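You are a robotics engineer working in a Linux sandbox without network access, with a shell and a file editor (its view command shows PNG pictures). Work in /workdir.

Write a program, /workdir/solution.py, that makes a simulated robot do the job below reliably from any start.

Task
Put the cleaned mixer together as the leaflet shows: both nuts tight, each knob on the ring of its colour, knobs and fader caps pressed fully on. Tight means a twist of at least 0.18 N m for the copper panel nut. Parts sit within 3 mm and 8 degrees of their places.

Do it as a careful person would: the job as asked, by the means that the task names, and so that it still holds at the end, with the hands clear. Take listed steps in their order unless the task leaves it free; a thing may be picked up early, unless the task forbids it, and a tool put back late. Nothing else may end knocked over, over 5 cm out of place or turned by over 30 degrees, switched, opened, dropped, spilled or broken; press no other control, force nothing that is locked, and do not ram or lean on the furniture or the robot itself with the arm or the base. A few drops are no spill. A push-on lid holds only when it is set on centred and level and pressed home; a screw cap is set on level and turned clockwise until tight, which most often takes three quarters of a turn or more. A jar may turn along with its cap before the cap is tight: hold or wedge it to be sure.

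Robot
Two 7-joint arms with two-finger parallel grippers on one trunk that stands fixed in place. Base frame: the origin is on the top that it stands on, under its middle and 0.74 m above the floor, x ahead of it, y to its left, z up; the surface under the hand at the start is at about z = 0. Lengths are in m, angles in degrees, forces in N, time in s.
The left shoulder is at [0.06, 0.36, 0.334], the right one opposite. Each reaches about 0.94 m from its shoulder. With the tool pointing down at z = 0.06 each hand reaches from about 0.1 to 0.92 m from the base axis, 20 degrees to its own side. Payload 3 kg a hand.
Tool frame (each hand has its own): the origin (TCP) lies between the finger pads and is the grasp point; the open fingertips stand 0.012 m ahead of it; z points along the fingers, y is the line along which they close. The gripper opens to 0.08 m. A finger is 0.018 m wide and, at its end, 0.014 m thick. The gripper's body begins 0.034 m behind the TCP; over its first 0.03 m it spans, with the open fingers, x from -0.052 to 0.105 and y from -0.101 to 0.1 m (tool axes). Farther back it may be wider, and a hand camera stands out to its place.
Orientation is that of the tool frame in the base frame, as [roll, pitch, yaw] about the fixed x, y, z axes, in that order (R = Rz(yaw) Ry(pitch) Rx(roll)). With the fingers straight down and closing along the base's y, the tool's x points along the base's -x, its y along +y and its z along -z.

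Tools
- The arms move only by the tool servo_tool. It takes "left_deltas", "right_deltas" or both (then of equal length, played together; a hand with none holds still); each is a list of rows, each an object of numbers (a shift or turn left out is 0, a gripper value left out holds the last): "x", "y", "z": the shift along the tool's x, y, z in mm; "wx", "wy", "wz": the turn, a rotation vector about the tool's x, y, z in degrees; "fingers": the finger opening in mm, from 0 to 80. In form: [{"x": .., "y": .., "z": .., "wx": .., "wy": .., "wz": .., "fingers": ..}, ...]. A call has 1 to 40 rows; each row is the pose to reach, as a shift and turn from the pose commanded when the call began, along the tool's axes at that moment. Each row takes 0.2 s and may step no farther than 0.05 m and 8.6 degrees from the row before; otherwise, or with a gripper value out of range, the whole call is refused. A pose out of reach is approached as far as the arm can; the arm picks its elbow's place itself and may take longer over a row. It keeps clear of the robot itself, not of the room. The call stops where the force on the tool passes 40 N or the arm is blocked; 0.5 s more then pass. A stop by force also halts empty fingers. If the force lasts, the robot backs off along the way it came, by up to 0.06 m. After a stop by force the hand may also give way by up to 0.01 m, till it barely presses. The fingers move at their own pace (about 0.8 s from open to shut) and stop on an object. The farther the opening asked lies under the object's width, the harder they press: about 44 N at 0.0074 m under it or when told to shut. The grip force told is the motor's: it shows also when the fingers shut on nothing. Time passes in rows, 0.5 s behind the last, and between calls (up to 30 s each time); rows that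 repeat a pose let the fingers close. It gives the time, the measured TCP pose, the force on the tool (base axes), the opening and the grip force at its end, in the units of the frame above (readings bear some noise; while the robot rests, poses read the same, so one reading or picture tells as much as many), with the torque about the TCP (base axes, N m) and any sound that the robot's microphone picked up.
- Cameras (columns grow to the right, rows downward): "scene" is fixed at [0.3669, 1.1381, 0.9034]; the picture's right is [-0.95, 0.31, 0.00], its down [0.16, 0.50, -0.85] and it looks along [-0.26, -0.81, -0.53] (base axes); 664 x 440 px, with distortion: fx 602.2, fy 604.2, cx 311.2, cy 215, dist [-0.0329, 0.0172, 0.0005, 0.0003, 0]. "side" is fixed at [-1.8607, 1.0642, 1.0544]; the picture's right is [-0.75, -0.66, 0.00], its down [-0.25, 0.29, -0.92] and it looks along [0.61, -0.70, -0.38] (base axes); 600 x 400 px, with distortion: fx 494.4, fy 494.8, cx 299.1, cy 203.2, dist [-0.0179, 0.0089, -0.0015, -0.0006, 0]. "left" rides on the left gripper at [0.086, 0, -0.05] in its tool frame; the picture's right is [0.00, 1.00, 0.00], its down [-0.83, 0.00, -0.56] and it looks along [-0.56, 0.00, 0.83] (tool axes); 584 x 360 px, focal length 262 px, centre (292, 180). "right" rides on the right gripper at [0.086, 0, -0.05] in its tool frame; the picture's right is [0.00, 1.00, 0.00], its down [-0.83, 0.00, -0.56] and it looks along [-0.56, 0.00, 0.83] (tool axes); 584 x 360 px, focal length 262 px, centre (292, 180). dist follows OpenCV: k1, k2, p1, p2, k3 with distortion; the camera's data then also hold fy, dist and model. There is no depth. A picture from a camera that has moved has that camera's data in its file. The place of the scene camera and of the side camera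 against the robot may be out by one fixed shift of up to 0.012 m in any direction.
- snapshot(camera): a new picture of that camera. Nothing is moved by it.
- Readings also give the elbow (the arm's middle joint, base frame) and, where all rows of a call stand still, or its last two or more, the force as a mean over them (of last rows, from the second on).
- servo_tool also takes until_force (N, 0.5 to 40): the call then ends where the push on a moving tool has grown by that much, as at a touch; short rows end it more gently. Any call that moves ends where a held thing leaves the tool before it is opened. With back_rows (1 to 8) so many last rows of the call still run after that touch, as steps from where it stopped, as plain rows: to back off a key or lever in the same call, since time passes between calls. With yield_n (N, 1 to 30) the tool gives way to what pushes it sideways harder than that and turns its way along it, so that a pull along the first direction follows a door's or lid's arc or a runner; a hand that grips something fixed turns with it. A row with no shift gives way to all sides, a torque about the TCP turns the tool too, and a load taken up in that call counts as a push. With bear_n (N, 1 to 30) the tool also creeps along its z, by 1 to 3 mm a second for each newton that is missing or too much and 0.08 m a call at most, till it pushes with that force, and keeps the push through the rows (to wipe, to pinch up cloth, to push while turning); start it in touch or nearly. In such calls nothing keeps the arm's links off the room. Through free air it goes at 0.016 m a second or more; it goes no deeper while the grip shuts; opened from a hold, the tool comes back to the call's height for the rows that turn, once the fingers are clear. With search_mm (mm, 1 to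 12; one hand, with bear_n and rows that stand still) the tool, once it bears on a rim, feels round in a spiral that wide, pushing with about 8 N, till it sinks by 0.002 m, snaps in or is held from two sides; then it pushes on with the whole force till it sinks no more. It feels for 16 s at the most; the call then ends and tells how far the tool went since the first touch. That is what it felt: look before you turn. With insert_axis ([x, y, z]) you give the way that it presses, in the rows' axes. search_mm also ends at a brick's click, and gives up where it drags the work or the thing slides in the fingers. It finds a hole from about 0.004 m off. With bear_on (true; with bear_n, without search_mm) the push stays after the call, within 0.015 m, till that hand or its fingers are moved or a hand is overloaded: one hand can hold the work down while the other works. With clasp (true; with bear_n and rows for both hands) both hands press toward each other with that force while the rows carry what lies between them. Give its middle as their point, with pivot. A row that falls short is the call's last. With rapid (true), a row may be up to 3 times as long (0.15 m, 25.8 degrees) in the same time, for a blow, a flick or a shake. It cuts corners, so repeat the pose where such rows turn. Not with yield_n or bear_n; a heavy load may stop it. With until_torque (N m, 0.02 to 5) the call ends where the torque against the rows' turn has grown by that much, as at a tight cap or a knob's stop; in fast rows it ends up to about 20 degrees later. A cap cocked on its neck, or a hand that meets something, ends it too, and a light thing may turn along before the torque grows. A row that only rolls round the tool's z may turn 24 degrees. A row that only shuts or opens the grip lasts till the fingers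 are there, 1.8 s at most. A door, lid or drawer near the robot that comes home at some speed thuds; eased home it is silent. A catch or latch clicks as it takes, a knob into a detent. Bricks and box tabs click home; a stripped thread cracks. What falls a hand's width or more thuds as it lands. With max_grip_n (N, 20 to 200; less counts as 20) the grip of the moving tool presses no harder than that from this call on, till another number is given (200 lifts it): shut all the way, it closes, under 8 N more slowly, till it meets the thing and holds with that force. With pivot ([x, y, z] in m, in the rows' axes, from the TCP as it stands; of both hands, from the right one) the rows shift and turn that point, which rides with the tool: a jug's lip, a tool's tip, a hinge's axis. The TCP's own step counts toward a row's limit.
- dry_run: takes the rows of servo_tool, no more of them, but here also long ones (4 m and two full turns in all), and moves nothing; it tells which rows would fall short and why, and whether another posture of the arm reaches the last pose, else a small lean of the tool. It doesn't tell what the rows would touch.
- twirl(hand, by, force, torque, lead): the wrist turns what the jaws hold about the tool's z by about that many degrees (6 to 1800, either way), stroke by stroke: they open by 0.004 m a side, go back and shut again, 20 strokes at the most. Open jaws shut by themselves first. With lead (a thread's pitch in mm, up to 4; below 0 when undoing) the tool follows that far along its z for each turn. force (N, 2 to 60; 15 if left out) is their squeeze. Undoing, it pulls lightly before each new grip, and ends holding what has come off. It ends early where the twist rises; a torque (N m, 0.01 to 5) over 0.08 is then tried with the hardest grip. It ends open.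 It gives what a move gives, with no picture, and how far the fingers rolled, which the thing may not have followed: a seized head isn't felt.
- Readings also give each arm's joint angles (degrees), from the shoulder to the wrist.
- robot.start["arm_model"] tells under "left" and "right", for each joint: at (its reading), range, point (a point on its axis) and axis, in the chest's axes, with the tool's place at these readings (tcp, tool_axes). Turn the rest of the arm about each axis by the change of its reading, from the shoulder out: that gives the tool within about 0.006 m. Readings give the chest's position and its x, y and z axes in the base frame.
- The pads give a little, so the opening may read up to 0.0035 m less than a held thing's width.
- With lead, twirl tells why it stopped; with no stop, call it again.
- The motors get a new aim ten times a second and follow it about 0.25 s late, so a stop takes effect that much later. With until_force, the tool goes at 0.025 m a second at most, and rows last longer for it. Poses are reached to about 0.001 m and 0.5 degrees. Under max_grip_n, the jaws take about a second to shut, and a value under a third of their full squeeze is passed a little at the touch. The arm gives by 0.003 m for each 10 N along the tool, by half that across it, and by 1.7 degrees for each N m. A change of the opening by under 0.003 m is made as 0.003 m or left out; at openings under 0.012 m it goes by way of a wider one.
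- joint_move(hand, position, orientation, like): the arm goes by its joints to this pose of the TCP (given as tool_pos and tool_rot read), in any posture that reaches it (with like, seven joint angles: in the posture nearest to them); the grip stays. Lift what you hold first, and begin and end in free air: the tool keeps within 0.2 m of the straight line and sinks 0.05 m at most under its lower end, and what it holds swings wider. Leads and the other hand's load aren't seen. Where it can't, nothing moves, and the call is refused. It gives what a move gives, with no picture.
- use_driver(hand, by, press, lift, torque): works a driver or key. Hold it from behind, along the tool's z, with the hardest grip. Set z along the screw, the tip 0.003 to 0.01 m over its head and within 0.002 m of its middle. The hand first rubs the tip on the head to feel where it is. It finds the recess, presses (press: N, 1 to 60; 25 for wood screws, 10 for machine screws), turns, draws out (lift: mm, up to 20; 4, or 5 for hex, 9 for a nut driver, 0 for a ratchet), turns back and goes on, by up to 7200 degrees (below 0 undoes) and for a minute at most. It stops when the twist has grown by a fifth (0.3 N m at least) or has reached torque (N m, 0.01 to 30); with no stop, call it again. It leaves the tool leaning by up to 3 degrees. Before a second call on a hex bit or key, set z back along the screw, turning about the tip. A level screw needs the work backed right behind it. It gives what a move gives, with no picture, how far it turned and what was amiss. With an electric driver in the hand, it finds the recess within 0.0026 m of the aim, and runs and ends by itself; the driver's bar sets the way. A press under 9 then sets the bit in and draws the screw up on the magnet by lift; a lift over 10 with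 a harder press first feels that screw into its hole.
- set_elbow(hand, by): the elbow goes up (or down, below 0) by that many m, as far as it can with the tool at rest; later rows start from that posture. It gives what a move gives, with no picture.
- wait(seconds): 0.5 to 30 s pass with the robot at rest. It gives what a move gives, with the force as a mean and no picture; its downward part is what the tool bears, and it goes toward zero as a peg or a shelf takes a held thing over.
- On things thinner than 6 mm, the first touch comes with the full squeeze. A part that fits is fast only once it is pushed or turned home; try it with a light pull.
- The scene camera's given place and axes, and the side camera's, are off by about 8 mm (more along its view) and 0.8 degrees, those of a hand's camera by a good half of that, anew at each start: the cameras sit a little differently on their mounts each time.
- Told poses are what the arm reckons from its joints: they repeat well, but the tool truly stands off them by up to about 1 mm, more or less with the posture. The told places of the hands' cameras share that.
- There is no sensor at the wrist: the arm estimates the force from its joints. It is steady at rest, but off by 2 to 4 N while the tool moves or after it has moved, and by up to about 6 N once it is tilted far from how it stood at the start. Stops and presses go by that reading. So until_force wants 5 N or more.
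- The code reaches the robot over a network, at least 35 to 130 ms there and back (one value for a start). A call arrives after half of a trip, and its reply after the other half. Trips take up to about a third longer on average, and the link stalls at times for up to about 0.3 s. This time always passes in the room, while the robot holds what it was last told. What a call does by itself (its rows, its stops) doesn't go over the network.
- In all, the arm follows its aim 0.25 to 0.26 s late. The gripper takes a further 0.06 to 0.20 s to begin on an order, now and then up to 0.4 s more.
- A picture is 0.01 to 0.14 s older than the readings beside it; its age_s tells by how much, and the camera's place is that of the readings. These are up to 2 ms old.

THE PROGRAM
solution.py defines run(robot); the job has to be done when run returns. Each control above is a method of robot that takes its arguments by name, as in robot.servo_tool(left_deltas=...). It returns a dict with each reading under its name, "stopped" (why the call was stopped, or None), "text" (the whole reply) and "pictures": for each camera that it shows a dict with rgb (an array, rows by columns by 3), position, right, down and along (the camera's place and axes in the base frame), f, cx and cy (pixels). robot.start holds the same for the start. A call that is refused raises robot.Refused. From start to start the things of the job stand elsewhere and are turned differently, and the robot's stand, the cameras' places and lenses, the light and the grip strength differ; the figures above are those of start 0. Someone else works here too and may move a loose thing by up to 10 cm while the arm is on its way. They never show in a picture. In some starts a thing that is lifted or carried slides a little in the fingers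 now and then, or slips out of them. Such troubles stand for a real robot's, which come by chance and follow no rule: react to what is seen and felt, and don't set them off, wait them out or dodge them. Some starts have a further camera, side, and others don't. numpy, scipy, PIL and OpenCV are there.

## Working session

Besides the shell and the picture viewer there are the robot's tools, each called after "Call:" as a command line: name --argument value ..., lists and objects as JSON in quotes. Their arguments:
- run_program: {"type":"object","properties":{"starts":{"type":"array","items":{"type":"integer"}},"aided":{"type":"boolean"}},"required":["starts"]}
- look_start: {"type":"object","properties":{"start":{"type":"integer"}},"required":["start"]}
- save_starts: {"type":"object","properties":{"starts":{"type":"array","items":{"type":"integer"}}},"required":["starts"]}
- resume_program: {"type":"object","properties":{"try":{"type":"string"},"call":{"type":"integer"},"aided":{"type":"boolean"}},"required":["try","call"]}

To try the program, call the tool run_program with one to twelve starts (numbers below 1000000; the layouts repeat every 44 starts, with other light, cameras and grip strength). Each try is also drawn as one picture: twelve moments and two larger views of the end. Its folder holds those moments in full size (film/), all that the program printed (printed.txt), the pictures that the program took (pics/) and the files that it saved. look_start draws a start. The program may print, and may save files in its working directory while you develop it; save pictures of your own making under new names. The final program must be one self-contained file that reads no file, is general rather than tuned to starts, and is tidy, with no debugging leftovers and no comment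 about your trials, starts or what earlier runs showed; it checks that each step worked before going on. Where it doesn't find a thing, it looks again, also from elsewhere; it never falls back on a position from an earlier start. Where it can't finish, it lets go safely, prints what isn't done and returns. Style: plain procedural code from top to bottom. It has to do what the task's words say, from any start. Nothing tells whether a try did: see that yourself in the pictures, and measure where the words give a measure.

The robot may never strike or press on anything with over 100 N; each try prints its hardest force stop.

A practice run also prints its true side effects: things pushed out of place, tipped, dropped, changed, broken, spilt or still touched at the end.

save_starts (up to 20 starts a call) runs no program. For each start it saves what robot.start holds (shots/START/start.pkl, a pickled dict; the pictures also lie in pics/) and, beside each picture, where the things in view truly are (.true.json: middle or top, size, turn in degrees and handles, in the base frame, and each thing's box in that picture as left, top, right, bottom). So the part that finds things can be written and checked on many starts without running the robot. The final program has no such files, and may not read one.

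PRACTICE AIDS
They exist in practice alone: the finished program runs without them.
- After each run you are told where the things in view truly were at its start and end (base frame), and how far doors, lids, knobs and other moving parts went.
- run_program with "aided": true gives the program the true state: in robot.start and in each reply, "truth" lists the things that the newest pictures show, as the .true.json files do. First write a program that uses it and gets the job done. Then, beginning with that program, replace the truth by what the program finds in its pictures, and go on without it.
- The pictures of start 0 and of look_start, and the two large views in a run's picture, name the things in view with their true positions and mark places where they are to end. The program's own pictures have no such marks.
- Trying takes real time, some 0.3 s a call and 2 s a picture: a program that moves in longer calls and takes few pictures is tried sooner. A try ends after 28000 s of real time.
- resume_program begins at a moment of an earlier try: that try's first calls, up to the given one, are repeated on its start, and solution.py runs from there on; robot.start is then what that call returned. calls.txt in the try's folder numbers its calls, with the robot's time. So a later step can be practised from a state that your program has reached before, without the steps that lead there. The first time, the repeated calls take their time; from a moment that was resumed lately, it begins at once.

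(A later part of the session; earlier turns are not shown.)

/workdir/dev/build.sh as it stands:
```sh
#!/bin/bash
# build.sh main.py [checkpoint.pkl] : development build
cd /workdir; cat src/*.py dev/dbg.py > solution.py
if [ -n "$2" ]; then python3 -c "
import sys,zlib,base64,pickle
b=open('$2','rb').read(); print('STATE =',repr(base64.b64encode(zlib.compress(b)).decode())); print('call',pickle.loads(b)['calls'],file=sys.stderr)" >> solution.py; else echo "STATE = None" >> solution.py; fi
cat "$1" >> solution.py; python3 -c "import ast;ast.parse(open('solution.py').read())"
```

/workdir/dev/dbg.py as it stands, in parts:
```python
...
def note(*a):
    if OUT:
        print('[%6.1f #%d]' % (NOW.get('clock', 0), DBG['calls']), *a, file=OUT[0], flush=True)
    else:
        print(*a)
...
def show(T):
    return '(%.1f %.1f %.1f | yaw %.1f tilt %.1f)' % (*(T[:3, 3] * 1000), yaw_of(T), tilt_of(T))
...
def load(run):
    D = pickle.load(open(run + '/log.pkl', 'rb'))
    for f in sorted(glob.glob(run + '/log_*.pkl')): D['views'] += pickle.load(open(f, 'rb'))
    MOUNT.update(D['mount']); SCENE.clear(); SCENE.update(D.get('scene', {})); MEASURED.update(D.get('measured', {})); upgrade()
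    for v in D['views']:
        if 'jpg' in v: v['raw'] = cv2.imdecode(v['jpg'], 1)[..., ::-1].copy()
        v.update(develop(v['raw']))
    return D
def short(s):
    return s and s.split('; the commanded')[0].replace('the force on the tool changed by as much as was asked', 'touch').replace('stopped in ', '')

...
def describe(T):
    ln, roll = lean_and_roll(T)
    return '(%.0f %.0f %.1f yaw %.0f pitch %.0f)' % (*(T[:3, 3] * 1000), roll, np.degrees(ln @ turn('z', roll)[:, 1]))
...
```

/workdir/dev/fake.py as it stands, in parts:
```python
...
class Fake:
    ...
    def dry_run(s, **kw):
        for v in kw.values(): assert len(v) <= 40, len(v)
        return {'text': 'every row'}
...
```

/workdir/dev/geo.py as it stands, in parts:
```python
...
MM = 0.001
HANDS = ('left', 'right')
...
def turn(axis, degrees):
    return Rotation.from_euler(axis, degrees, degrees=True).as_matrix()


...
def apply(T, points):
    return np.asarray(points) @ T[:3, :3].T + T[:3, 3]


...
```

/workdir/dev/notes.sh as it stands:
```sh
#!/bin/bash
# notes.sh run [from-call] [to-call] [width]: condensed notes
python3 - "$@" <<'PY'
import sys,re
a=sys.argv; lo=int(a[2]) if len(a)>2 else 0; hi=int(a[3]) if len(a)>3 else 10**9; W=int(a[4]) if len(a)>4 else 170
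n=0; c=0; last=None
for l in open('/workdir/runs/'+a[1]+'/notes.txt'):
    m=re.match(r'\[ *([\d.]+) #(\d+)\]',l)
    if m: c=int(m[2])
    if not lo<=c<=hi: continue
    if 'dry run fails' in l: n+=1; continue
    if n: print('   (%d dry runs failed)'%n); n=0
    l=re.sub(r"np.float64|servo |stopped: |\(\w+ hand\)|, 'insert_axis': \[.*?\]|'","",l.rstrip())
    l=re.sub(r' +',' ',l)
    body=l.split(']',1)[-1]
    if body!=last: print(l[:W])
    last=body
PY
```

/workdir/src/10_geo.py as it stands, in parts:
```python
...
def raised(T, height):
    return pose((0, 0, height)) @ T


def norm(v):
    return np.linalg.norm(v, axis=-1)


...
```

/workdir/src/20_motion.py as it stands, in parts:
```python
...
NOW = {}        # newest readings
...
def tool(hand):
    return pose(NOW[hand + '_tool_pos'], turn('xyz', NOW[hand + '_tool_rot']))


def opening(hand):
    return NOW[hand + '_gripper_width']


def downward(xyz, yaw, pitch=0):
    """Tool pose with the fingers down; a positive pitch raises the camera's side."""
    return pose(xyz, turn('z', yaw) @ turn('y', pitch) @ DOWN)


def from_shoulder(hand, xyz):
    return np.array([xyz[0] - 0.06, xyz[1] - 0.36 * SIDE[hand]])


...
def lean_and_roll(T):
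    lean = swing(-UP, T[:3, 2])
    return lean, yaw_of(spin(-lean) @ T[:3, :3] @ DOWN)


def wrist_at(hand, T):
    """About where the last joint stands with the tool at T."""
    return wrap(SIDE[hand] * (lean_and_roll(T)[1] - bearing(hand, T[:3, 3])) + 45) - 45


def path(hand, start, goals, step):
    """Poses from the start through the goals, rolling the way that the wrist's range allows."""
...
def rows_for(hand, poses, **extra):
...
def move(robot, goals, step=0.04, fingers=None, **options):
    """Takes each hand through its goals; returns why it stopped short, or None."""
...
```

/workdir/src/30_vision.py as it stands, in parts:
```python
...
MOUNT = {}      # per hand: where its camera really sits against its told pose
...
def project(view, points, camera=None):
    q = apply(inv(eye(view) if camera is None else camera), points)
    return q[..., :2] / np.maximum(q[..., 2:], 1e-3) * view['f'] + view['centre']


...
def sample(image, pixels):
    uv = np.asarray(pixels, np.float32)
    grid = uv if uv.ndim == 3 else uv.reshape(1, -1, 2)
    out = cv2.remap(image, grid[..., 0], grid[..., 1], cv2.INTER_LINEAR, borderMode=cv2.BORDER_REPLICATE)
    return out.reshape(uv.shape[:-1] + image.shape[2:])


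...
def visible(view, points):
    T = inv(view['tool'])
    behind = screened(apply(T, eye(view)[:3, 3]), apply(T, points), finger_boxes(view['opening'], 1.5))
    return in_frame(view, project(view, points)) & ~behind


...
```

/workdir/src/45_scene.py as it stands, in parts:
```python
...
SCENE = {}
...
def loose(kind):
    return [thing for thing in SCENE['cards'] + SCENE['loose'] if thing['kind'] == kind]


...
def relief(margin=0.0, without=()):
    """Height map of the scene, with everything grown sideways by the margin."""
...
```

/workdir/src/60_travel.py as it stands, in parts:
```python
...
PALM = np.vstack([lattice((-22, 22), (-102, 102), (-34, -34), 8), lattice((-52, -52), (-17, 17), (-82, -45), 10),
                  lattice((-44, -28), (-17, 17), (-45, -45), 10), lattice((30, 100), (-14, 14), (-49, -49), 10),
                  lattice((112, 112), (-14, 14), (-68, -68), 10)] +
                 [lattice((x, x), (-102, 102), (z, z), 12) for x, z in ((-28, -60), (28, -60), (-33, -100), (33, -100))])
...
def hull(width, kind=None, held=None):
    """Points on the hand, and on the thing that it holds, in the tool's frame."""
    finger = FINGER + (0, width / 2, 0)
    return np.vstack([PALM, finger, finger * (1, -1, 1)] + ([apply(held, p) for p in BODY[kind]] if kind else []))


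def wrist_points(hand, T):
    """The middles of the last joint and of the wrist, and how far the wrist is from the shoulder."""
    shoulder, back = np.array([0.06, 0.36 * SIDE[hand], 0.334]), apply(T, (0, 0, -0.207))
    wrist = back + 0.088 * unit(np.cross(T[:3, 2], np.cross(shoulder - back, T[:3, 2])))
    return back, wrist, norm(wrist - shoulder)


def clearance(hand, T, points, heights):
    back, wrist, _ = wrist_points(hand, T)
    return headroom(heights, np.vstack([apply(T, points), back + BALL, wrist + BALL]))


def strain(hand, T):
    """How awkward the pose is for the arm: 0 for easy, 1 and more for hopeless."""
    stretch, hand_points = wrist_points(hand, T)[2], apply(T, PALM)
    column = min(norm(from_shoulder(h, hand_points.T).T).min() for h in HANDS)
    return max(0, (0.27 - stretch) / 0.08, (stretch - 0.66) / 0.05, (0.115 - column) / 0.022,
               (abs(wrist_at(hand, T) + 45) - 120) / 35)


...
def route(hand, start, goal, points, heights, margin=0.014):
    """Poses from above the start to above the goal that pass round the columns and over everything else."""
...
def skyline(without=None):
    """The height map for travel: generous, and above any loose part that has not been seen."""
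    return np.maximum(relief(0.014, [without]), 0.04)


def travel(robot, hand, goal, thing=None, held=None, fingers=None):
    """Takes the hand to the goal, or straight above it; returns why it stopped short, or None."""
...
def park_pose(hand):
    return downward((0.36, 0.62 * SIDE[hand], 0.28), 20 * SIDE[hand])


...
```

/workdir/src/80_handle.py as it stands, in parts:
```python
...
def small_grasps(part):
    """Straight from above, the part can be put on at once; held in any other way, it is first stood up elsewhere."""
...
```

```bash
cd /workdir && dev/notes.sh 018_start14 0 36 220; for r in runs/018_*; do grep -h " case (" $r/notes.txt | cut -c1-140; done
```

```text
[ 3.4 #4] layout (422.6 4.3 30.0 | yaw -180.0 tilt 0.0) 0.8037837743759155 (416.2 259.0 14.4 | yaw 0.5 tilt 0.0)
[ 3.4 #4] case (422.9 -14.2 20.4 | yaw 0.6 tilt 0.1) leaflet (547.1 -28.9 0.0 | yaw -1.4 tilt 0.0)
[ 25.7 #15] calibration left [ 0.95 -4.11 -13.17] [0.01 0.01 0.02] [(0.12), (0.13), (0.11), (0.09)]
[ 32.8 #19] measured left (414.6 -0.2 28.9 | yaw 0.5 tilt 0.0) 0.92
[ 58.6 #31] calibration right [-0.93 1.66 -3.75] [ 0.01 -0.13 -0.42] [(0.09), (0.15), (0.16), (0.12)]
[ 65.8 #35] measured right (414.9 0.0 29.9 | yaw -0.2 tilt 0.0) 1.0
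[ 65.8 #35] cards []
[ 65.8 #35] cards [(420.5 -169.8 14.6 | yaw -0.2 tilt 1.0), (370.2 -235.8 15.3 | yaw 1.7 tilt 0.9), (393.8 -369.6 15.0 | yaw 128.6 tilt 0.6)]
[ 65.8 #35] CHECKPOINT cards
[ 65.8 #36] grasp card right (424 -170 29.6 yaw -0 pitch 0) straight cost 0 open 30
[   3.0 #4] case (405.8 -101.4 28.9 | yaw -0.9 tilt 0.0) leaflet (546.2 -71.5 0.0 | yaw -0.9 tilt 0.0)
[   3.3 #4] case (412.7 -3.1 34.3 | yaw 0.1 tilt 0.1) leaflet (544.8 -34.7 0.0 | yaw -1.9 tilt 0.0)
[   3.4 #4] case (422.9 -14.2 20.4 | yaw 0.6 tilt 0.1) leaflet (547.1 -28.9 0.0 | yaw -1.4 tilt 0.0)
[   3.1 #4] case (414.8 -95.0 24.6 | yaw 0.3 tilt 0.0) leaflet (550.7 -86.4 0.0 | yaw 0.3 tilt 0.0)
[   3.9 #4] case (413.0 0.2 33.3 | yaw -0.2 tilt 0.0) leaflet (549.0 7.6 0.0 | yaw -0.2 tilt 0.0)
[   2.8 #4] case (414.3 3.1 24.2 | yaw -0.2 tilt 0.0) leaflet (546.1 -53.4 0.0 | yaw 1.8 tilt 0.0)
[   2.9 #4] case (420.7 6.4 26.2 | yaw 0.2 tilt 0.0) leaflet (540.8 -41.2 0.0 | yaw 0.2 tilt 0.0)
[   3.5 #4] case (413.1 4.5 26.8 | yaw 0.1 tilt 0.0) leaflet (549.1 28.7 0.0 | yaw 0.1 tilt 0.0)
```

```bash
cd /workdir && cat > dev/a41.py <<'E'
exec(open('dev/lib.py').read())
d=pickle.load(open('runs/018_start2/cp_step10.pkl','rb'))
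MOUNT.update(d['mount']); SCENE.update(d['scene']); NOW.update(d['now'])
part=loose('cap')[0]; print(show(part['pose']), [ (p['kind'],show(p['pose'])) for p in SCENE['loose']])
H=relief(2*MM,[part])
for o in small_grasps(part):
    if o['cost']>=1000: continue
    if abs(o['held'][0,3])>1e-3 and 0: continue
    for hand in HANDS:
        lift=max(0,2*MM-clearance(hand,o['tool'],hull(o['opening']),H))
        T=raised(o['tool'],lift)
        if lift>o['lift']: continue
        stretch=wrist_points(hand,T)[2]; col=min(norm(from_shoulder(h,apply(T,PALM).T).T).min() for h in HANDS)
        key=(hand,round(lean_and_roll(T)[1]),describe(T).split('pitch')[1])
        if key in globals().setdefault('S',set()): continue
        S.add(key)
        if col>0.06: print(hand,describe(T),'cost %d'%o['cost'],'stretch %.3f col %.3f wrist %.0f strain %.2f'%(stretch,col,wrist_at(hand,T),strain(hand,T)))
E
python3 dev/a41.py | sort | awk 'NR<80'
```

```text
(182.2 -329.8 7.5 | yaw 89.1 tilt 180.0) [('cap', '(182.2 -329.8 7.5 | yaw 89.1 tilt 180.0)')]
left (182 -330 15.0 yaw -151 pitch 0) cost 345 stretch 0.623 col 0.071 wrist -71 strain 1.99
left (182 -330 15.0 yaw -166 pitch 0) cost 322 stretch 0.623 col 0.074 wrist -86 strain 1.87
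left (182 -330 15.0 yaw 164 pitch 0) cost 322 stretch 0.623 col 0.073 wrist -116 strain 1.90
left (182 -330 15.0 yaw 179 pitch 0) cost 300 stretch 0.623 col 0.071 wrist -101 strain 1.98
left (184 -329 15.9 yaw -166 pitch -15) cost 330 stretch 0.622 col 0.089 wrist -86 strain 1.17
left (184 -329 16.3 yaw -151 pitch -15) cost 352 stretch 0.609 col 0.086 wrist -71 strain 1.30
left (184 -330 15.9 yaw 164 pitch -15) cost 330 stretch 0.648 col 0.086 wrist -116 strain 1.33
left (184 -330 15.9 yaw 179 pitch -15) cost 307 stretch 0.635 col 0.086 wrist -101 strain 1.30
left (184 -331 16.3 yaw -31 pitch 15) cost 352 stretch 0.659 col 0.075 wrist 49 strain 1.83
left (184 -331 16.3 yaw 149 pitch -15) cost 352 stretch 0.659 col 0.079 wrist -131 strain 1.64
left (185 -328 17.7 yaw -151 pitch -24) cost 299 stretch 0.604 col 0.097 wrist -71 strain 0.83
left (185 -328 18.2 yaw -151 pitch -28) cost 292 stretch 0.603 col 0.101 wrist -71 strain 0.61
left (185 -329 16.6 yaw -166 pitch -24) cost 277 stretch 0.624 col 0.100 wrist -86 strain 0.69
left (185 -330 16.6 yaw 179 pitch -24) cost 254 stretch 0.646 col 0.097 wrist -101 strain 0.83
left (185 -331 16.6 yaw 164 pitch -24) cost 277 stretch 0.666 col 0.095 wrist -116 strain 0.92
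left (185 -331 16.7 yaw -16 pitch 25) cost 335 stretch 0.668 col 0.063 wrist 64 strain 2.38
left (185 -331 17.7 yaw 149 pitch -24) cost 299 stretch 0.684 col 0.086 wrist -131 strain 1.31
left (185 -331 17.8 yaw -31 pitch 25) cost 357 stretch 0.687 col 0.077 wrist 49 strain 1.72
left (185 -332 18.2 yaw 149 pitch -28) cost 292 stretch 0.695 col 0.090 wrist -131 strain 1.16
left (186 -328 19.0 yaw 29 pitch 34) cost 362 stretch 0.602 col 0.073 wrist 109 strain 1.92
left (186 -329 17.0 yaw 14 pitch 34) cost 339 stretch 0.630 col 0.075 wrist 94 strain 1.83
left (186 -329 17.7 yaw -166 pitch -28) cost 270 stretch 0.626 col 0.105 wrist -86 strain 0.47
left (186 -330 17.0 yaw -1 pitch 34) cost 317 stretch 0.659 col 0.073 wrist 79 strain 1.92
left (186 -330 17.7 yaw 179 pitch -28) cost 247 stretch 0.651 col 0.102 wrist -101 strain 0.61
left (186 -331 17.0 yaw -16 pitch 34) cost 339 stretch 0.688 col 0.076 wrist 64 strain 1.79
left (186 -331 17.7 yaw 164 pitch -28) cost 270 stretch 0.674 col 0.099 wrist -116 strain 0.72
left (186 -332 19.0 yaw -31 pitch 34) cost 362 stretch 0.713 col 0.084 wrist 49 strain 1.42
left (186 -332 19.9 yaw -31 pitch 41) cost 312 stretch 0.733 col 0.090 wrist 49 strain 1.46
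left (187 -327 19.9 yaw 29 pitch 41) cost 312 stretch 0.602 col 0.085 wrist 109 strain 1.35
left (187 -329 17.0 yaw 14 pitch 41) cost 343 stretch 0.635 col 0.088 wrist 94 strain 1.25
left (187 -330 17.0 yaw -1 pitch 41) cost 267 stretch 0.670 col 0.085 wrist 79 strain 1.35
left (187 -331 17.0 yaw -16 pitch 41) cost 289 stretch 0.703 col 0.086 wrist 64 strain 1.32
right (182 -330 15.0 yaw -151 pitch 0) cost 345 stretch 0.118 col 0.071 wrist -195 strain 1.99
right (182 -330 15.0 yaw -166 pitch 0) cost 322 stretch 0.118 col 0.074 wrist -180 strain 1.90
right (182 -330 15.0 yaw 164 pitch 0) cost 322 stretch 0.118 col 0.073 wrist -150 strain 1.90
right (182 -330 15.0 yaw 179 pitch 0) cost 300 stretch 0.118 col 0.071 wrist -165 strain 1.98
right (184 -329 15.9 yaw -166 pitch -15) cost 330 stretch 0.136 col 0.089 wrist -180 strain 1.68
right (184 -329 16.3 yaw -151 pitch -15) cost 352 stretch 0.135 col 0.086 wrist -195 strain 1.69
right (184 -330 15.9 yaw 164 pitch -15) cost 330 stretch 0.133 col 0.086 wrist -151 strain 1.72
right (184 -330 15.9 yaw 179 pitch -15) cost 307 stretch 0.135 col 0.086 wrist -165 strain 1.69
right (184 -331 16.3 yaw -31 pitch 15) cost 352 stretch 0.129 col 0.075 wrist 44 strain 1.83
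right (184 -331 16.3 yaw 149 pitch -15) cost 352 stretch 0.129 col 0.079 wrist -136 strain 1.76
right (185 -328 17.7 yaw -151 pitch -24) cost 299 stretch 0.160 col 0.097 wrist -195 strain 1.38
right (185 -328 18.2 yaw -151 pitch -28) cost 292 stretch 0.173 col 0.101 wrist -195 strain 1.21
right (185 -329 16.6 yaw -166 pitch -24) cost 277 stretch 0.162 col 0.100 wrist -180 strain 1.35
right (185 -330 16.6 yaw 179 pitch -24) cost 254 stretch 0.160 col 0.097 wrist -166 strain 1.37
right (185 -331 16.6 yaw 164 pitch -24) cost 277 stretch 0.157 col 0.095 wrist -151 strain 1.42
right (185 -331 16.7 yaw -16 pitch 25) cost 335 stretch 0.160 col 0.063 wrist 29 strain 2.38
right (185 -331 17.7 yaw 149 pitch -24) cost 299 stretch 0.150 col 0.086 wrist -136 strain 1.51
right (185 -331 17.8 yaw -31 pitch 25) cost 357 stretch 0.152 col 0.077 wrist 44 strain 1.72
right (185 -332 18.2 yaw 149 pitch -28) cost 292 stretch 0.161 col 0.090 wrist -136 strain 1.36
right (186 -328 19.0 yaw 29 pitch 34) cost 362 stretch 0.195 col 0.073 wrist -15 strain 1.92
right (186 -329 17.0 yaw 14 pitch 34) cost 339 stretch 0.198 col 0.075 wrist -0 strain 1.83
right (186 -329 17.7 yaw -166 pitch -28) cost 270 stretch 0.175 col 0.105 wrist -180 strain 1.19
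right (186 -330 17.0 yaw -1 pitch 34) cost 317 stretch 0.196 col 0.073 wrist 14 strain 1.92
right (186 -330 17.7 yaw 179 pitch -28) cost 247 stretch 0.174 col 0.102 wrist -166 strain 1.20
right (186 -331 17.0 yaw -16 pitch 34) cost 339 stretch 0.191 col 0.076 wrist 29 strain 1.79
right (186 -331 17.7 yaw 164 pitch -28) cost 270 stretch 0.169 col 0.099 wrist -151 strain 1.26
right (186 -332 19.0 yaw -31 pitch 34) cost 362 stretch 0.181 col 0.084 wrist 43 strain 1.42
right (186 -332 19.9 yaw -31 pitch 41) cost 312 stretch 0.206 col 0.090 wrist 43 strain 1.12
right (187 -327 19.9 yaw 29 pitch 41) cost 312 stretch 0.222 col 0.085 wrist -15 strain 1.35
right (187 -329 17.0 yaw 14 pitch 41) cost 343 stretch 0.225 col 0.088 wrist -0 strain 1.25
right (187 -330 17.0 yaw -1 pitch 41) cost 267 stretch 0.223 col 0.085 wrist 14 strain 1.35
right (187 -331 17.0 yaw -16 pitch 41) cost 289 stretch 0.217 col 0.086 wrist 29 strain 1.32
```

```bash
cd /workdir && cat > dev/a42.py <<'E'
exec(open('dev/lib.py').read())
np.set_printoptions(precision=2,suppress=True)
for run in sorted(glob.glob('runs/018_*')):
    D=load(run)
    V=[v for v in D['views'] if v['tag']=='survey']
    if not V: continue
    out={'blue':[], 'cap':[], 'nut':[]}
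    for v in V[:4]:
        for t in v['truth'] or []:
            k={'blue knob':'blue','fader cap':'cap','copper panel nut':'nut'}.get(t['name'])
            if not k: continue
            c=np.array(t['centre'])
            if not visible(v,c[None])[0]: continue
            p=project(v,c)+np.stack(np.meshgrid(*[np.arange(-4,5,2.)]*2),-1).reshape(-1,2)
            L=np.log(sample(v['rgb'],p)+6); red=L[:,0]-L[:,1]; yel=L[:,1]-L[:,2]
            out[k].append((np.median(red),np.median(yel)))
    print(run[5:],*['%s red %s yel %s |'%(k,np.percentile(np.array(o)[:,0],[0,50,100]),np.percentile(np.array(o)[:,1],[0,50,100])) for k,o in out.items() if k!='nut'])
E
python3 dev/a42.py
```

```text
018_start12 blue red [-0.52 -0.29 -0.01] yel [-0.73 -0.54 -0.02] | cap red [0.51 0.92 1.3 ] yel [-0.09 -0.05 -0.01] |
018_start14 blue red [-0.5  -0.2  -0.03] yel [-0.72 -0.46 -0.07] | cap red [0.55 0.92 1.18] yel [-0.06 -0.01 -0.  ] |
018_start15 blue red [-0.59 -0.16 -0.04] yel [-0.76 -0.33 -0.08] | cap red [0.58 0.65 0.98] yel [-0.12 -0.08 -0.07] |
018_start17 blue red [-0.45 -0.3  -0.  ] yel [-0.69 -0.63 -0.02] | cap red [0.54 0.91 1.21] yel [-0.05 -0.01  0.  ] |
018_start2 blue red [-0.44 -0.15 -0.03] yel [-0.68 -0.31 -0.03] | cap red [0.63 1.02 1.47] yel [-0.06 -0.02  0.07] |
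018_start3 blue red [-0.47 -0.16 -0.  ] yel [-0.67 -0.32 -0.04] | cap red [0.63 0.81 1.19] yel [-0.04 -0.    0.01] |
018_start8 blue red [-0.46 -0.3  -0.04] yel [-0.71 -0.55 -0.07] | cap red [0.56 0.93 1.21] yel [-0.06 -0.01  0.03] |
```

```bash
cd /workdir && cat dev/a17.py | head -20; cat > dev/a43.py <<'E'
import json,glob,numpy as np
rows=[]
for s in range(20):
    seen={}
    for f in glob.glob('shots/%d/pics/*.true.json'%s)+glob.glob('shots/%d/*.true.json'%s):
        d=json.load(open(f)); d=d if isinstance(d,list) else d.get('things',d)
        for t in d:
            if any(k in t['name'] for k in ('knob','nut','cap')) and 'centre' in t: seen[tuple(t['centre'])]=t
    for c,t in seen.items():
        d=min(np.hypot(c[0]-.06,c[1]-y) for y in (.36,-.36))
        rows.append((round(d*1000),s,t['name'],c,t.get('tilt'),t.get('yaw')))
rows.sort(); print(len(rows))
for r in rows[:22]: print(r)
print(min(r[3][0] for r in rows), min(r[3][1] for r in rows), max(r[3][1] for r in rows), max(r[3][0] for r in rows))
E
python3 dev/a43.py
```

```text
exec(open('dev/lib.py').read())
import json
def things(s):
    out=[]
    for f in glob.glob(f'shots/{s}/pics/*.true.json'):
        for t in json.load(open(f))['things']:
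            if not any(t['name']==o['name'] and t['centre']==o['centre'] for o in out): out.append(t)
    return out
KIND={'copper panel nut':'nut','blue knob':'blue','white knob':'white','fader cap':'cap'}
if __name__=='__main__':
  for s in range(20):
    T=things(s); P=[t for t in T if t['name'] in KIND]
    L=[t for t in T if 'leaflet' in t['name']][0]; pn=[t for t in T if 'panel'==t['name'][-5:]][0]
    row=[]
    for t in P:
        c=np.array(t['centre']); r=min(norm(from_shoulder(h,c)) for h in HANDS); d=min(norm((c-o['centre'])[:2]) for o in P if o is not t)
        if t['tilt'] or r<0.22 or d<0.04: row.append('%s(%d,%d,%d t%d r%d d%d)'%(KIND[t['name']][0],*(c*1000),t['tilt'],r*1000,d*1000))
    print(s,len(P),'case',np.round(np.array(pn['centre'][:2])+[0.005,-0.26],3),'L',L['centre'][:2],L['yaw'],'cards',[(int(t['centre'][0]*1000),int(t['centre'][1]*1000),int(wrap(t['yaw']+90))) for t in T if 'card' in t['name']]); print('     ',' '.join(row))
220
(126, 2, 'fader cap', (0.182, -0.33, 0.007), 90, 103.0)
(132, 0, 'white knob', (0.182, -0.309, 0.009), 0, -127.0)
(134, 18, 'fader cap', (0.192, -0.339, 0.02), 0, 69.0)
(143, 19, 'fader cap', (0.187, -0.295, 0.011), 90, 97.0)
(145, 14, 'blue knob', (0.169, -0.265, 0.009), 180, 37.0)
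(152, 9, 'fader cap', (0.179, -0.265, 0.008), 0, -111.0)
(155, 0, 'white knob', (0.183, -0.265, 0.009), 0, -79.0)
(156, 18, 'fader cap', (0.195, -0.281, 0.02), 0, 79.0)
(157, 1, 'fader cap', (0.217, -0.357, 0.02), 0, 28.0)
(157, 6, 'copper panel nut', (0.216, 0.343, 0.019), 0, -168.0)
(157, 8, 'copper panel nut', (0.167, 0.245, 0.007), 0, 63.0)
(158, 15, 'fader cap', (0.193, -0.275, 0.008), 0, 165.0)
(159, 5, 'blue knob', (0.189, -0.267, 0.009), 0, -22.0)
(160, 12, 'copper panel nut', (0.215, 0.32, 0.019), 0, -75.0)
(161, 11, 'blue knob', (0.211, -0.304, 0.021), 0, -132.0)
(164, 16, 'copper panel nut', (0.219, 0.318, 0.019), 0, 140.0)
(165, 19, 'copper panel nut', (0.213, 0.299, 0.019), 0, 30.0)
(166, 8, 'fader cap', (0.193, -0.261, 0.008), 0, 27.0)
(167, 11, 'fader cap', (0.197, -0.265, 0.008), 0, 35.0)
(170, 1, 'white knob', (0.18, 0.239, 0.009), 0, 35.0)
(171, 3, 'white knob', (0.221, 0.303, 0.021), 0, 118.0)
(173, 10, 'fader cap', (0.232, -0.374, 0.02), 0, -144.0)
0.131 -0.466 0.347 0.306
```

```bash
cd /workdir && cat dev/empty.py; cat > dev/m_reach.py <<'E'

import re
def assemble(robot):
    for hand, yaws, pitches in (('left', (150, 165, 180, 195, 210, 225), (-20, -28, -33)), ('left', (0, 15, 30, 45), (41, 47)), ('right', (-30, -15, 0, 15, 30), (41, 47))):
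        for ang in (-20, 0, 20, 40):
            u = turn('z', ang)[:, 0]
            base = np.array([0.06, -0.36, 0.021])
            start = downward(base + u * 0.2 + (0, 0, 0.04), yaws[len(yaws) // 2], pitches[1])
            stop = travel(robot, hand, start, fingers=0.03)
            note('at', hand, ang, short(stop), describe(tool(hand)), NOW[hand + '_joint angles'])
            for pitch in pitches:
                out = []
                for yaw in yaws:
                    rs = np.arange(160, 99, -2)
                    poses = path(hand, tool(hand), [downward(base + u * 0.17, yaw, pitch)], 0.045)[-8:] + [downward(base + u * r * MM, yaw, pitch) for r in rs]
                    n = len(poses) - len(rs)
                    try:
                        t = robot.dry_run(**{hand + '_deltas': rows_for(hand, poses)})['text']
                    except robot.Refused:
                        out.append('%d:ref' % yaw); continue
                    m = re.search(r'fall short: rows? (\d+)', t)
                    if m:
                        k = int(m[1]) - 1 - n
                        why = re.search(r'\(row \d+: ([^;]*)', t)[1]
                        out.append('%d:%s%s' % (yaw, rs[k] + 2 if k >= 0 else 'early', 'B' if 'body' in why else '[' + why[:14] + ']'))
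                    else: out.append('%d:ok' % yaw)
                note('  ', hand, 'ang', ang, 'pitch', pitch, ' '.join(out))
    return []
E
dev/build.sh dev/m_reach.py runs/018_start2/cp_step10.pkl
```

```text
call 424
```

Call:
resume_program --try "018_start2" --call 424

```text
start 2: the program ran to its end; ended at 913 s after 164 calls; force stops 0; side effects: none; picture: runs/019_start2/film.png
truly, at the start (base frame, m): channel card middle [0.42, -0.17, 0.031], turned -90.0 degrees; channel card middle [0.352, -0.249, 0.031], turned 89.0 degrees; channel card middle [0.402, -0.408, 0.03], turned -175.0 degrees; mixer panel middle [0.41, 0.26, 0.04], turned -90.0 degrees; copper panel nut middle [0.289, 0.346, 0.019], turned -126.0 degrees; copper panel nut middle [0.168, 0.165, 0.007], turned -6.0 degrees; blue knob middle [0.293, -0.391, 0.021], turned 22.0 degrees; white knob middle [0.298, 0.178, 0.021], turned -14.0 degrees; fader cap middle [0.252, -0.341, 0.02], turned -111.0 degrees; blue knob middle [0.219, 0.231, 0.021], turned -47.0 degrees; white knob middle [0.244, -0.206, 0.021], turned -147.0 degrees; fader cap middle [0.182, -0.33, 0.007], turned 103.0 degrees; blue knob middle [0.176, 0.075, 0.009], turned -163.0 degrees; white knob middle [0.197, 0.019, 0.009], turned -85.0 degrees; fader cap middle [0.193, -0.116, 0.011], turned 82.0 degrees; mixer leaflet middle [0.642, -0.051, 0.133], turned -88.0 degrees
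truly, at the end (base frame, m): channel card middle [0.417, 0.055, 0.049], turned -90.0 degrees; channel card middle [0.416, -0.001, 0.049], turned -90.0 degrees; channel card middle [0.416, -0.055, 0.049], turned -91.0 degrees; mixer panel middle [0.416, 0.0, 0.068], turned -91.0 degrees; copper panel nut middle [0.481, -0.092, 0.062], turned -170.0 degrees; copper panel nut middle [0.483, 0.09, 0.062], turned -13.0 degrees; blue knob middle [0.454, -0.001, 0.065], turned 112.0 degrees; white knob middle [0.419, -0.055, 0.065], turned -24.0 degrees; fader cap middle [0.376, -0.055, 0.064], turned 88.0 degrees; blue knob middle [0.455, 0.055, 0.065], turned -155.0 degrees; white knob middle [0.419, -0.001, 0.065], turned -58.0 degrees; blue knob middle [0.454, -0.056, 0.065], turned 164.0 degrees; white knob middle [0.42, 0.055, 0.065], turned -75.0 degrees; fader cap middle [0.376, 0.0, 0.064], turned 89.0 degrees; work shorts middle [0.228, -0.82, 0.003], its own corners (two of the hem, then the upper outer ends) [[-0.01, -0.503, 0.006], [-0.01, -1.137, 0.006], [0.47, -1.018, 0.007], [0.469, -0.625, 0.011]], the middle of its top edge [0.47, -0.82, 0.002], 100% lying open
The mixer is put together.
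```

```bash
cd /workdir && cut -d']' -f2- runs/019_start2/notes.txt | cut -c1-190
```

```text
    text: left hand out of reach, approached as far as the arm can: row 8 (row 8: the arm is stretched; short by 0.005 m and 1.0 degrees)
 travel stopped left out of reach (295.9 -399.2 73.8 | yaw 32.1 tilt 154.5) goal (247.9 -428.4 61.0 | yaw 15.0 tilt 152.0)
 at left -20 out of reach (296 -399 73.8 yaw -149 pitch -25) [61.1, 79.4, 19.4, 30.7, 6.2, 75.0, -85.8]
    left ang -20 pitch -20 150:early[the arm is str] 165:early[the arm is str] 180:early[the arm is str] 195:134[the arm would ] 210:158B 225:earlyB
    left ang -20 pitch -28 150:early[the arm is str] 165:early[the arm is str] 180:early[the arm is str] 195:126B 210:150B 225:earlyB
    left ang -20 pitch -33 150:early[the arm is str] 165:early[the arm is str] 180:early[the arm is str] 195:122B 210:148B 225:earlyB
 at left 0 None (259 -361 71.0 yaw -165 pitch -28) [52.8, 60.8, 24.5, 69.5, 7.4, 56.5, -103.0]
    left ang 0 pitch -20 150:136B 165:136B 180:134B 195:136B 210:136B 225:150B
    left ang 0 pitch -28 150:early[the arm is str] 165:126B 180:124B 195:128B 210:130B 225:142B
    left ang 0 pitch -33 150:early[the arm is str] 165:early[the arm is str] 180:118B 195:122B 210:124B 225:138B
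 at left 20 None (249 -292 69.4 yaw -165 pitch -28) [45.5, 49.5, 27.4, 92.6, 9.9, 46.8, -106.8]
    left ang 20 pitch -20 150:154B 165:138B 180:140B 195:136B 210:138B 225:140B
    left ang 20 pitch -28 150:146B 165:132B 180:130B 195:128B 210:130B 225:132B
    left ang 20 pitch -33 150:142B 165:128B 180:126B 195:122B 210:124B 225:126B
 at left 40 None (213 -231 68.2 yaw -165 pitch -28) [40.6, 40.9, 31.1, 110.5, 12.7, 38.6, -109.6]
    left ang 40 pitch -20 150:earlyB 165:162B 180:138B 195:140B 210:138B 225:138B
    left ang 40 pitch -28 150:earlyB 165:160B 180:132B 195:132B 210:130B 225:128B
    left ang 40 pitch -33 150:earlyB 165:154B 180:128B 195:128B 210:124B 225:122B
    text: left hand out of reach, approached as far as the arm can: row 12 (row 12: the arm is stretched; short by 0.009 m and 7.0 degrees)
 travel stopped left out of reach (290.4 -426.3 77.8 | yaw -169.7 tilt 134.4) goal (247.9 -428.4 61.0 | yaw -150.0 tilt 133.0)
 at left -20 out of reach (290 -426 77.8 yaw 16 pitch 44) [61.7, 84.0, 11.5, 26.3, 36.2, 71.6, 66.2]
    left ang -20 pitch 41 0:early[the arm is str] 15:early[the arm is str] 30:140B 45:162B
    left ang -20 pitch 47 0:early[the arm is str] 15:early[the arm is str] 30:134B 45:162B
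 at left 0 None (260 -360 72.3 yaw 30 pitch 47) [70.1, 56.7, -6.3, 75.0, 63.4, 61.9, 58.0]
    left ang 0 pitch 41 0:140B 15:142B 30:140B 45:134B
    left ang 0 pitch 47 0:130B 15:132B 30:132B 45:128B
 at left 20 None (248 -291 68.0 yaw 30 pitch 47) [70.6, 46.4, -7.1, 94.0, 66.5, 59.0, 48.8]
    left ang 20 pitch 41 0:144B 15:142B 30:144B 45:144B
    left ang 20 pitch 47 0:134B 15:132B 30:134B 45:134B
 at left 40 None (213 -232 68.6 yaw 30 pitch 47) [70.8, 37.2, -5.3, 110.3, 70.2, 54.3, 41.7]
    left ang 40 pitch 41 0:140B 15:144B 30:144B 45:144B
    left ang 40 pitch 47 0:134B 15:136B 30:134B 45:134B
 at right -20 None (247 -428 68.5 yaw -0 pitch 47) [31.7, 11.6, -41.1, 160.2, -1.2, 57.3, -10.8]
    right ang -20 pitch 41 -30:138B -15:138B 0:138B 15:134B 30:138B
    right ang -20 pitch 47 -30:126B -15:126B 0:128B 15:126B 30:134B
 at right 0 None (260 -360 69.1 yaw 0 pitch 47) [36.1, 11.0, -33.4, 158.9, 7.2, 59.3, -6.1]
    right ang 0 pitch 41 -30:140B -15:142B 0:140B 15:142B 30:138B
    right ang 0 pitch 47 -30:130B -15:130B 0:128B 15:130B 30:130B
 at right 20 None (248 -292 68.7 yaw 0 pitch 47) [40.6, 9.8, -25.9, 159.5, 15.9, 59.3, -1.2]
    right ang 20 pitch 41 -30:134B -15:140B 0:144B 15:142B 30:142B
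    right ang 20 pitch 47 -30:128B -15:132B 0:134B 15:132B 30:132B
 at right 40 None (213 -231 69.2 yaw -0 pitch 47) [45.5, 7.7, -18.4, 162.1, 25.7, 57.5, 3.3]
    right ang 40 pitch 41 -30:earlyB -15:148B 0:140B 15:144B 30:144B
    right ang 40 pitch 47 -30:162B -15:142B 0:132B 15:134B 30:132B
 END [] []
```

```bash
cd /workdir && cat > dev/m_stuck.py <<'E'

def assemble(robot):
    note('start', describe(tool('left')), NOW['left_joint angles'], NOW['left_elbow'], 'right', describe(tool('right')), NOW['right_joint angles'])
    P = park_pose('left')
    poses = route('left', tool('left'), P, hull(opening('left')), skyline())
    for T in poses[1:]:
        stop = move(robot, {'left': T}, 0.045)
        note(describe(tool('left')), NOW['left_joint angles'], short(stop))
        if stop: break
    r = robot.joint_move(hand='left', position=P[:3, 3].tolist(), orientation=Rotation.from_matrix(P[:3, :3]).as_euler('xyz', degrees=True).tolist(), like=[40, -10, 0, 130, 0, 60, 20])
    note(r['text'])
    return ['probe']
E
dev/build.sh dev/m_stuck.py runs/018_start15/cp_step1.pkl; python3 -c "
import pickle
s=pickle.load(open('shots/0/start.pkl','rb'))
for h in ('left','right'):
    m=s['arm_model'][h]
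    print(h,[ (j['at'],j['range']) for j in (m['joints'] if isinstance(m,dict) and 'joints' in m else m) ] )
"
```

```text
call 198
Traceback (most recent call last):
  File "<string>", line 6, in <module>
    print(h,[ (j['at'],j['range']) for j in (m['joints'] if isinstance(m,dict) and 'joints' in m else m) ] )
               ~^^^^^^
TypeError: string indices must be integers, not 'str'
```

Call:
resume_program --try "018_start15" --call 251

```text
start 15: the program ran to its end; ended at 514 s after 34 calls; force stops 0; side effects: none; picture: runs/020_start15/film.png
truly, at the start (base frame, m): channel card middle [0.42, -0.27, 0.031], turned -90.0 degrees; channel card middle [0.465, -0.496, 0.031], turned 71.0 degrees; channel card middle [0.513, -0.404, 0.031], turned -99.0 degrees; mixer panel middle [0.41, 0.16, 0.04], turned -90.0 degrees; copper panel nut middle [0.19, 0.183, 0.012], turned 106.0 degrees; copper panel nut middle [0.185, -0.121, 0.007], turned -99.0 degrees; blue knob middle [0.289, -0.427, 0.021], turned 37.0 degrees; white knob middle [0.169, -0.161, 0.009], turned -155.0 degrees; fader cap middle [0.193, -0.275, 0.008], turned 165.0 degrees; blue knob middle [0.196, 0.131, 0.009], turned 35.0 degrees; white knob middle [0.294, 0.169, 0.021], turned 132.0 degrees; fader cap middle [0.227, -0.266, 0.02], turned -35.0 degrees; blue knob middle [0.201, -0.181, 0.009], turned 177.0 degrees; white knob middle [0.271, 0.064, 0.021], turned 87.0 degrees; fader cap middle [0.242, -0.352, 0.02], turned 145.0 degrees; mixer leaflet middle [0.646, -0.088, 0.133], turned -90.0 degrees
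truly, at the end (base frame, m): channel card middle [0.415, -0.044, 0.049], turned -90.0 degrees; channel card middle [0.415, -0.155, 0.049], turned -90.0 degrees; channel card middle [0.415, -0.099, 0.049], turned -90.0 degrees; mixer panel middle [0.416, -0.099, 0.068], turned -90.0 degrees; copper panel nut middle [0.403, -0.328, 0.024], turned -120.0 degrees; copper panel nut middle [0.481, -0.191, 0.062], turned 95.0 degrees; white knob middle [0.169, -0.161, 0.009], turned -155.0 degrees; blue knob middle [0.196, 0.131, 0.009], turned 35.0 degrees; white knob middle [0.294, 0.169, 0.021], turned 132.0 degrees; white knob middle [0.271, 0.064, 0.021], turned 87.0 degrees; work shorts middle [0.228, -0.92, 0.003], its own corners (two of the hem, then the upper outer ends) [[-0.01, -0.603, 0.006], [-0.009, -1.237, 0.006], [0.47, -1.118, 0.007], [0.469, -0.725, 0.011]], the middle of its top edge [0.47, -0.92, 0.002], 100% lying open
Not done: probe
```

```bash
cd /workdir && cut -d']' -f2- runs/020_start15/notes.txt | cut -c1-200; python3 -c "
import pickle
s=pickle.load(open('shots/0/start.pkl','rb'))
print(str(s['arm_model']['left'])[:1300])"
```

```text
 start (392 -335 129.4 yaw 150 pitch 52) [-83.2, -53.1, 139.1, 93.1, -59.1, 7.2, -72.8] [0.0787, 0.066, 0.4739] right (360 -619 281.3 yaw -20 pitch -0) [-52.7, -23.5, 11.7, 150.7, 5.8, 52.0, -25.3]
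 (391 -305 133.5 yaw 157 pitch 50) [-79.9, -50.6, 135.0, 99.8, -59.0, 3.3, -65.3] None
 (390 -275 139.2 yaw 164 pitch 47) [-77.0, -47.8, 131.5, 106.4, -58.7, 0.1, -59.7] None
 (389 -244 143.4 yaw 172 pitch 44) [-72.5, -46.8, 125.8, 112.7, -58.0, -4.4, -52.5] None
 (388 -216 148.4 yaw 179 pitch 40) [-70.1, -44.6, 122.7, 118.3, -56.6, -7.3, -48.4] None
 (386 -185 152.5 yaw -174 pitch 36) [-67.4, -42.5, 119.2, 124.2, -55.1, -10.4, -44.7] None
 (386 -156 158.1 yaw -167 pitch 31) [-65.4, -39.4, 116.4, 129.6, -53.7, -11.5, -41.9] None
 (384 -126 161.2 yaw -160 pitch 26) [-62.8, -37.2, 112.9, 135.0, -51.7, -13.9, -38.7] None
 (383 -96 167.6 yaw -153 pitch 21) [-61.5, -32.7, 110.2, 139.9, -51.0, -14.0, -36.9] None
 (383 -66 171.9 yaw -145 pitch 16) [-58.9, -29.4, 106.1, 144.8, -49.4, -14.6, -34.5] None
 (382 -36 176.1 yaw -139 pitch 11) [-56.4, -25.2, 101.3, 149.3, -49.0, -14.8, -33.3] None
 (380 -7 182.1 yaw -131 pitch 7) [-50.0, -20.6, 93.3, 153.4, -48.1, -12.3, -31.1] None
 (380 24 185.3 yaw -124 pitch 2) [-42.9, -16.2, 82.5, 157.4, -48.4, -11.7, -29.4] None
 (378 53 191.1 yaw -117 pitch -2) [-23.5, -12.5, 59.5, 160.6, -51.3, -8.2, -25.4] None
 (378 82 194.9 yaw -109 pitch -5) [0.4, -11.8, 31.8, 164.0, -51.3, -5.7, -23.9] None
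 (377 113 199.9 yaw -102 pitch -9) [24.4, -14.6, 4.6, 168.5, -42.4, -2.5, -30.4] None
 (375 143 204.7 yaw -95 pitch -11) [34.5, -19.8, -8.4, 171.9, -35.3, 2.0, -33.8] None
 (376 172 209.6 yaw -88 pitch -13) [39.8, -25.1, -19.5, 173.7, -37.4, 7.0, -31.3] None
 (374 202 214.6 yaw -81 pitch -14) [49.6, -33.4, -38.0, 173.7, -51.6, 17.1, -20.7] None
 (373 232 218.6 yaw -74 pitch -15) [54.8, -43.7, -50.6, 173.7, -59.0, 28.4, -15.1] None
 (375 261 223.2 yaw -66 pitch -16) [53.3, -50.9, -54.6, 173.7, -60.6, 36.2, -12.1] None
 (382 289 228.4 yaw -59 pitch -16) [50.0, -52.7, -55.0, 172.5, -56.9, 39.8, -12.3] None
 (387 319 233.1 yaw -52 pitch -15) [46.8, -54.8, -55.9, 171.1, -54.5, 44.0, -11.8] None
 (390 351 238.1 yaw -44 pitch -15) [42.7, -55.7, -55.7, 169.7, -52.0, 46.9, -10.5] None
 (390 383 242.0 yaw -37 pitch -13) [39.8, -56.7, -56.4, 167.8, -50.5, 51.2, -9.1] None
 (386 415 246.7 yaw -31 pitch -11) [35.7, -57.3, -56.2, 166.3, -48.3, 54.3, -8.5] None
 (379 444 252.0 yaw -23 pitch -10) [32.0, -58.0, -55.8, 165.0, -47.4, 57.4, -5.6] None
 (370 472 256.5 yaw -16 pitch -8) [28.0, -57.7, -55.1, 163.6, -45.9, 60.0, -3.4] None
 (364 501 261.2 yaw -9 pitch -6) [25.8, -56.9, -55.5, 161.2, -45.3, 62.6, -0.4] None
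 (364 531 265.5 yaw -2 pitch -4) [24.5, -54.1, -56.3, 158.0, -44.0, 63.5, 1.9] None
 (362 560 270.7 yaw 6 pitch -3) [23.4, -51.7, -57.0, 154.9, -44.0, 64.8, 6.1] None
 (361 590 275.1 yaw 12 pitch -1) [22.8, -48.3, -58.5, 151.1, -42.7, 65.3, 8.2] None
 (360 619 279.9 yaw 20 pitch 0) [22.8, -44.8, -60.0, 147.3, -41.9, 66.4, 12.1] None
 (360 620 280.8 yaw 20 pitch -0) [22.7, -45.2, -60.0, 147.3, -41.9, 66.1, 11.9] None
   joint_move {'hand': 'left', 'position': [0.36, 0.62, 0.28]} stopped: None pos [360.  619.8 280.2] F [0.0, 0.7, 1.1] M [-0.22, 0.16, -0.13] w 0.0368 q [0.5, -29.6, -40.8, 149.6, -23.0, 55.6, -2.9] 
 clock: 514.2




left_gripper_width: 0.0368
left_gripper_force: 0.1






right_gripper_width: 0.0141
right_gripper_force: 0.0



, [0.0001, 1.0, 0.0], [0.0, 0.0, 1.0]]
 END ['probe'] []
{'at': [21.94, 17.45, 5.18, 101.08, -1.77, 61.52, 27.69], 'range': [[-164.0, 164.0], [-99.0, 99.0], [-164.0, 164.0], [6.0, 174.0], [-164.0, 164.0], [-33.0, 179.0], [-209.0, 119.0]], 'point': [[0.06, 0.36, 0.0], [0.06, 0.36, 0.0], [0.1479, 0.3246, 0.3015], [0.2178, 0.2884, 0.2769], [0.5526, 0.1152, 0.1664], [0.5526, 0.1152, 0.1664], [0.6306, 0.0743, 0.0595]], 'axis': [[0.0, 0.0, -1.0], [0.3737, 0.9275, 0.0], [-0.2782, 0.1121, -0.954], [0.4521, 0.8916, -0.0271], [-0.7783, 0.4091, 0.4764], [0.4653, 0.8851, 0.0], [-0.0004, 0.0002, 1.0]], 'slides': [False, False, False, False, False, False, False], 'tcp': [0.6306, 0.0742, -0.0405], 'tool_axes': [[-1.0, 0.0007, -0.0004], [0.0007, 1.0, -0.0002], [0.0004, -0.0002, -1.0]]}
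```

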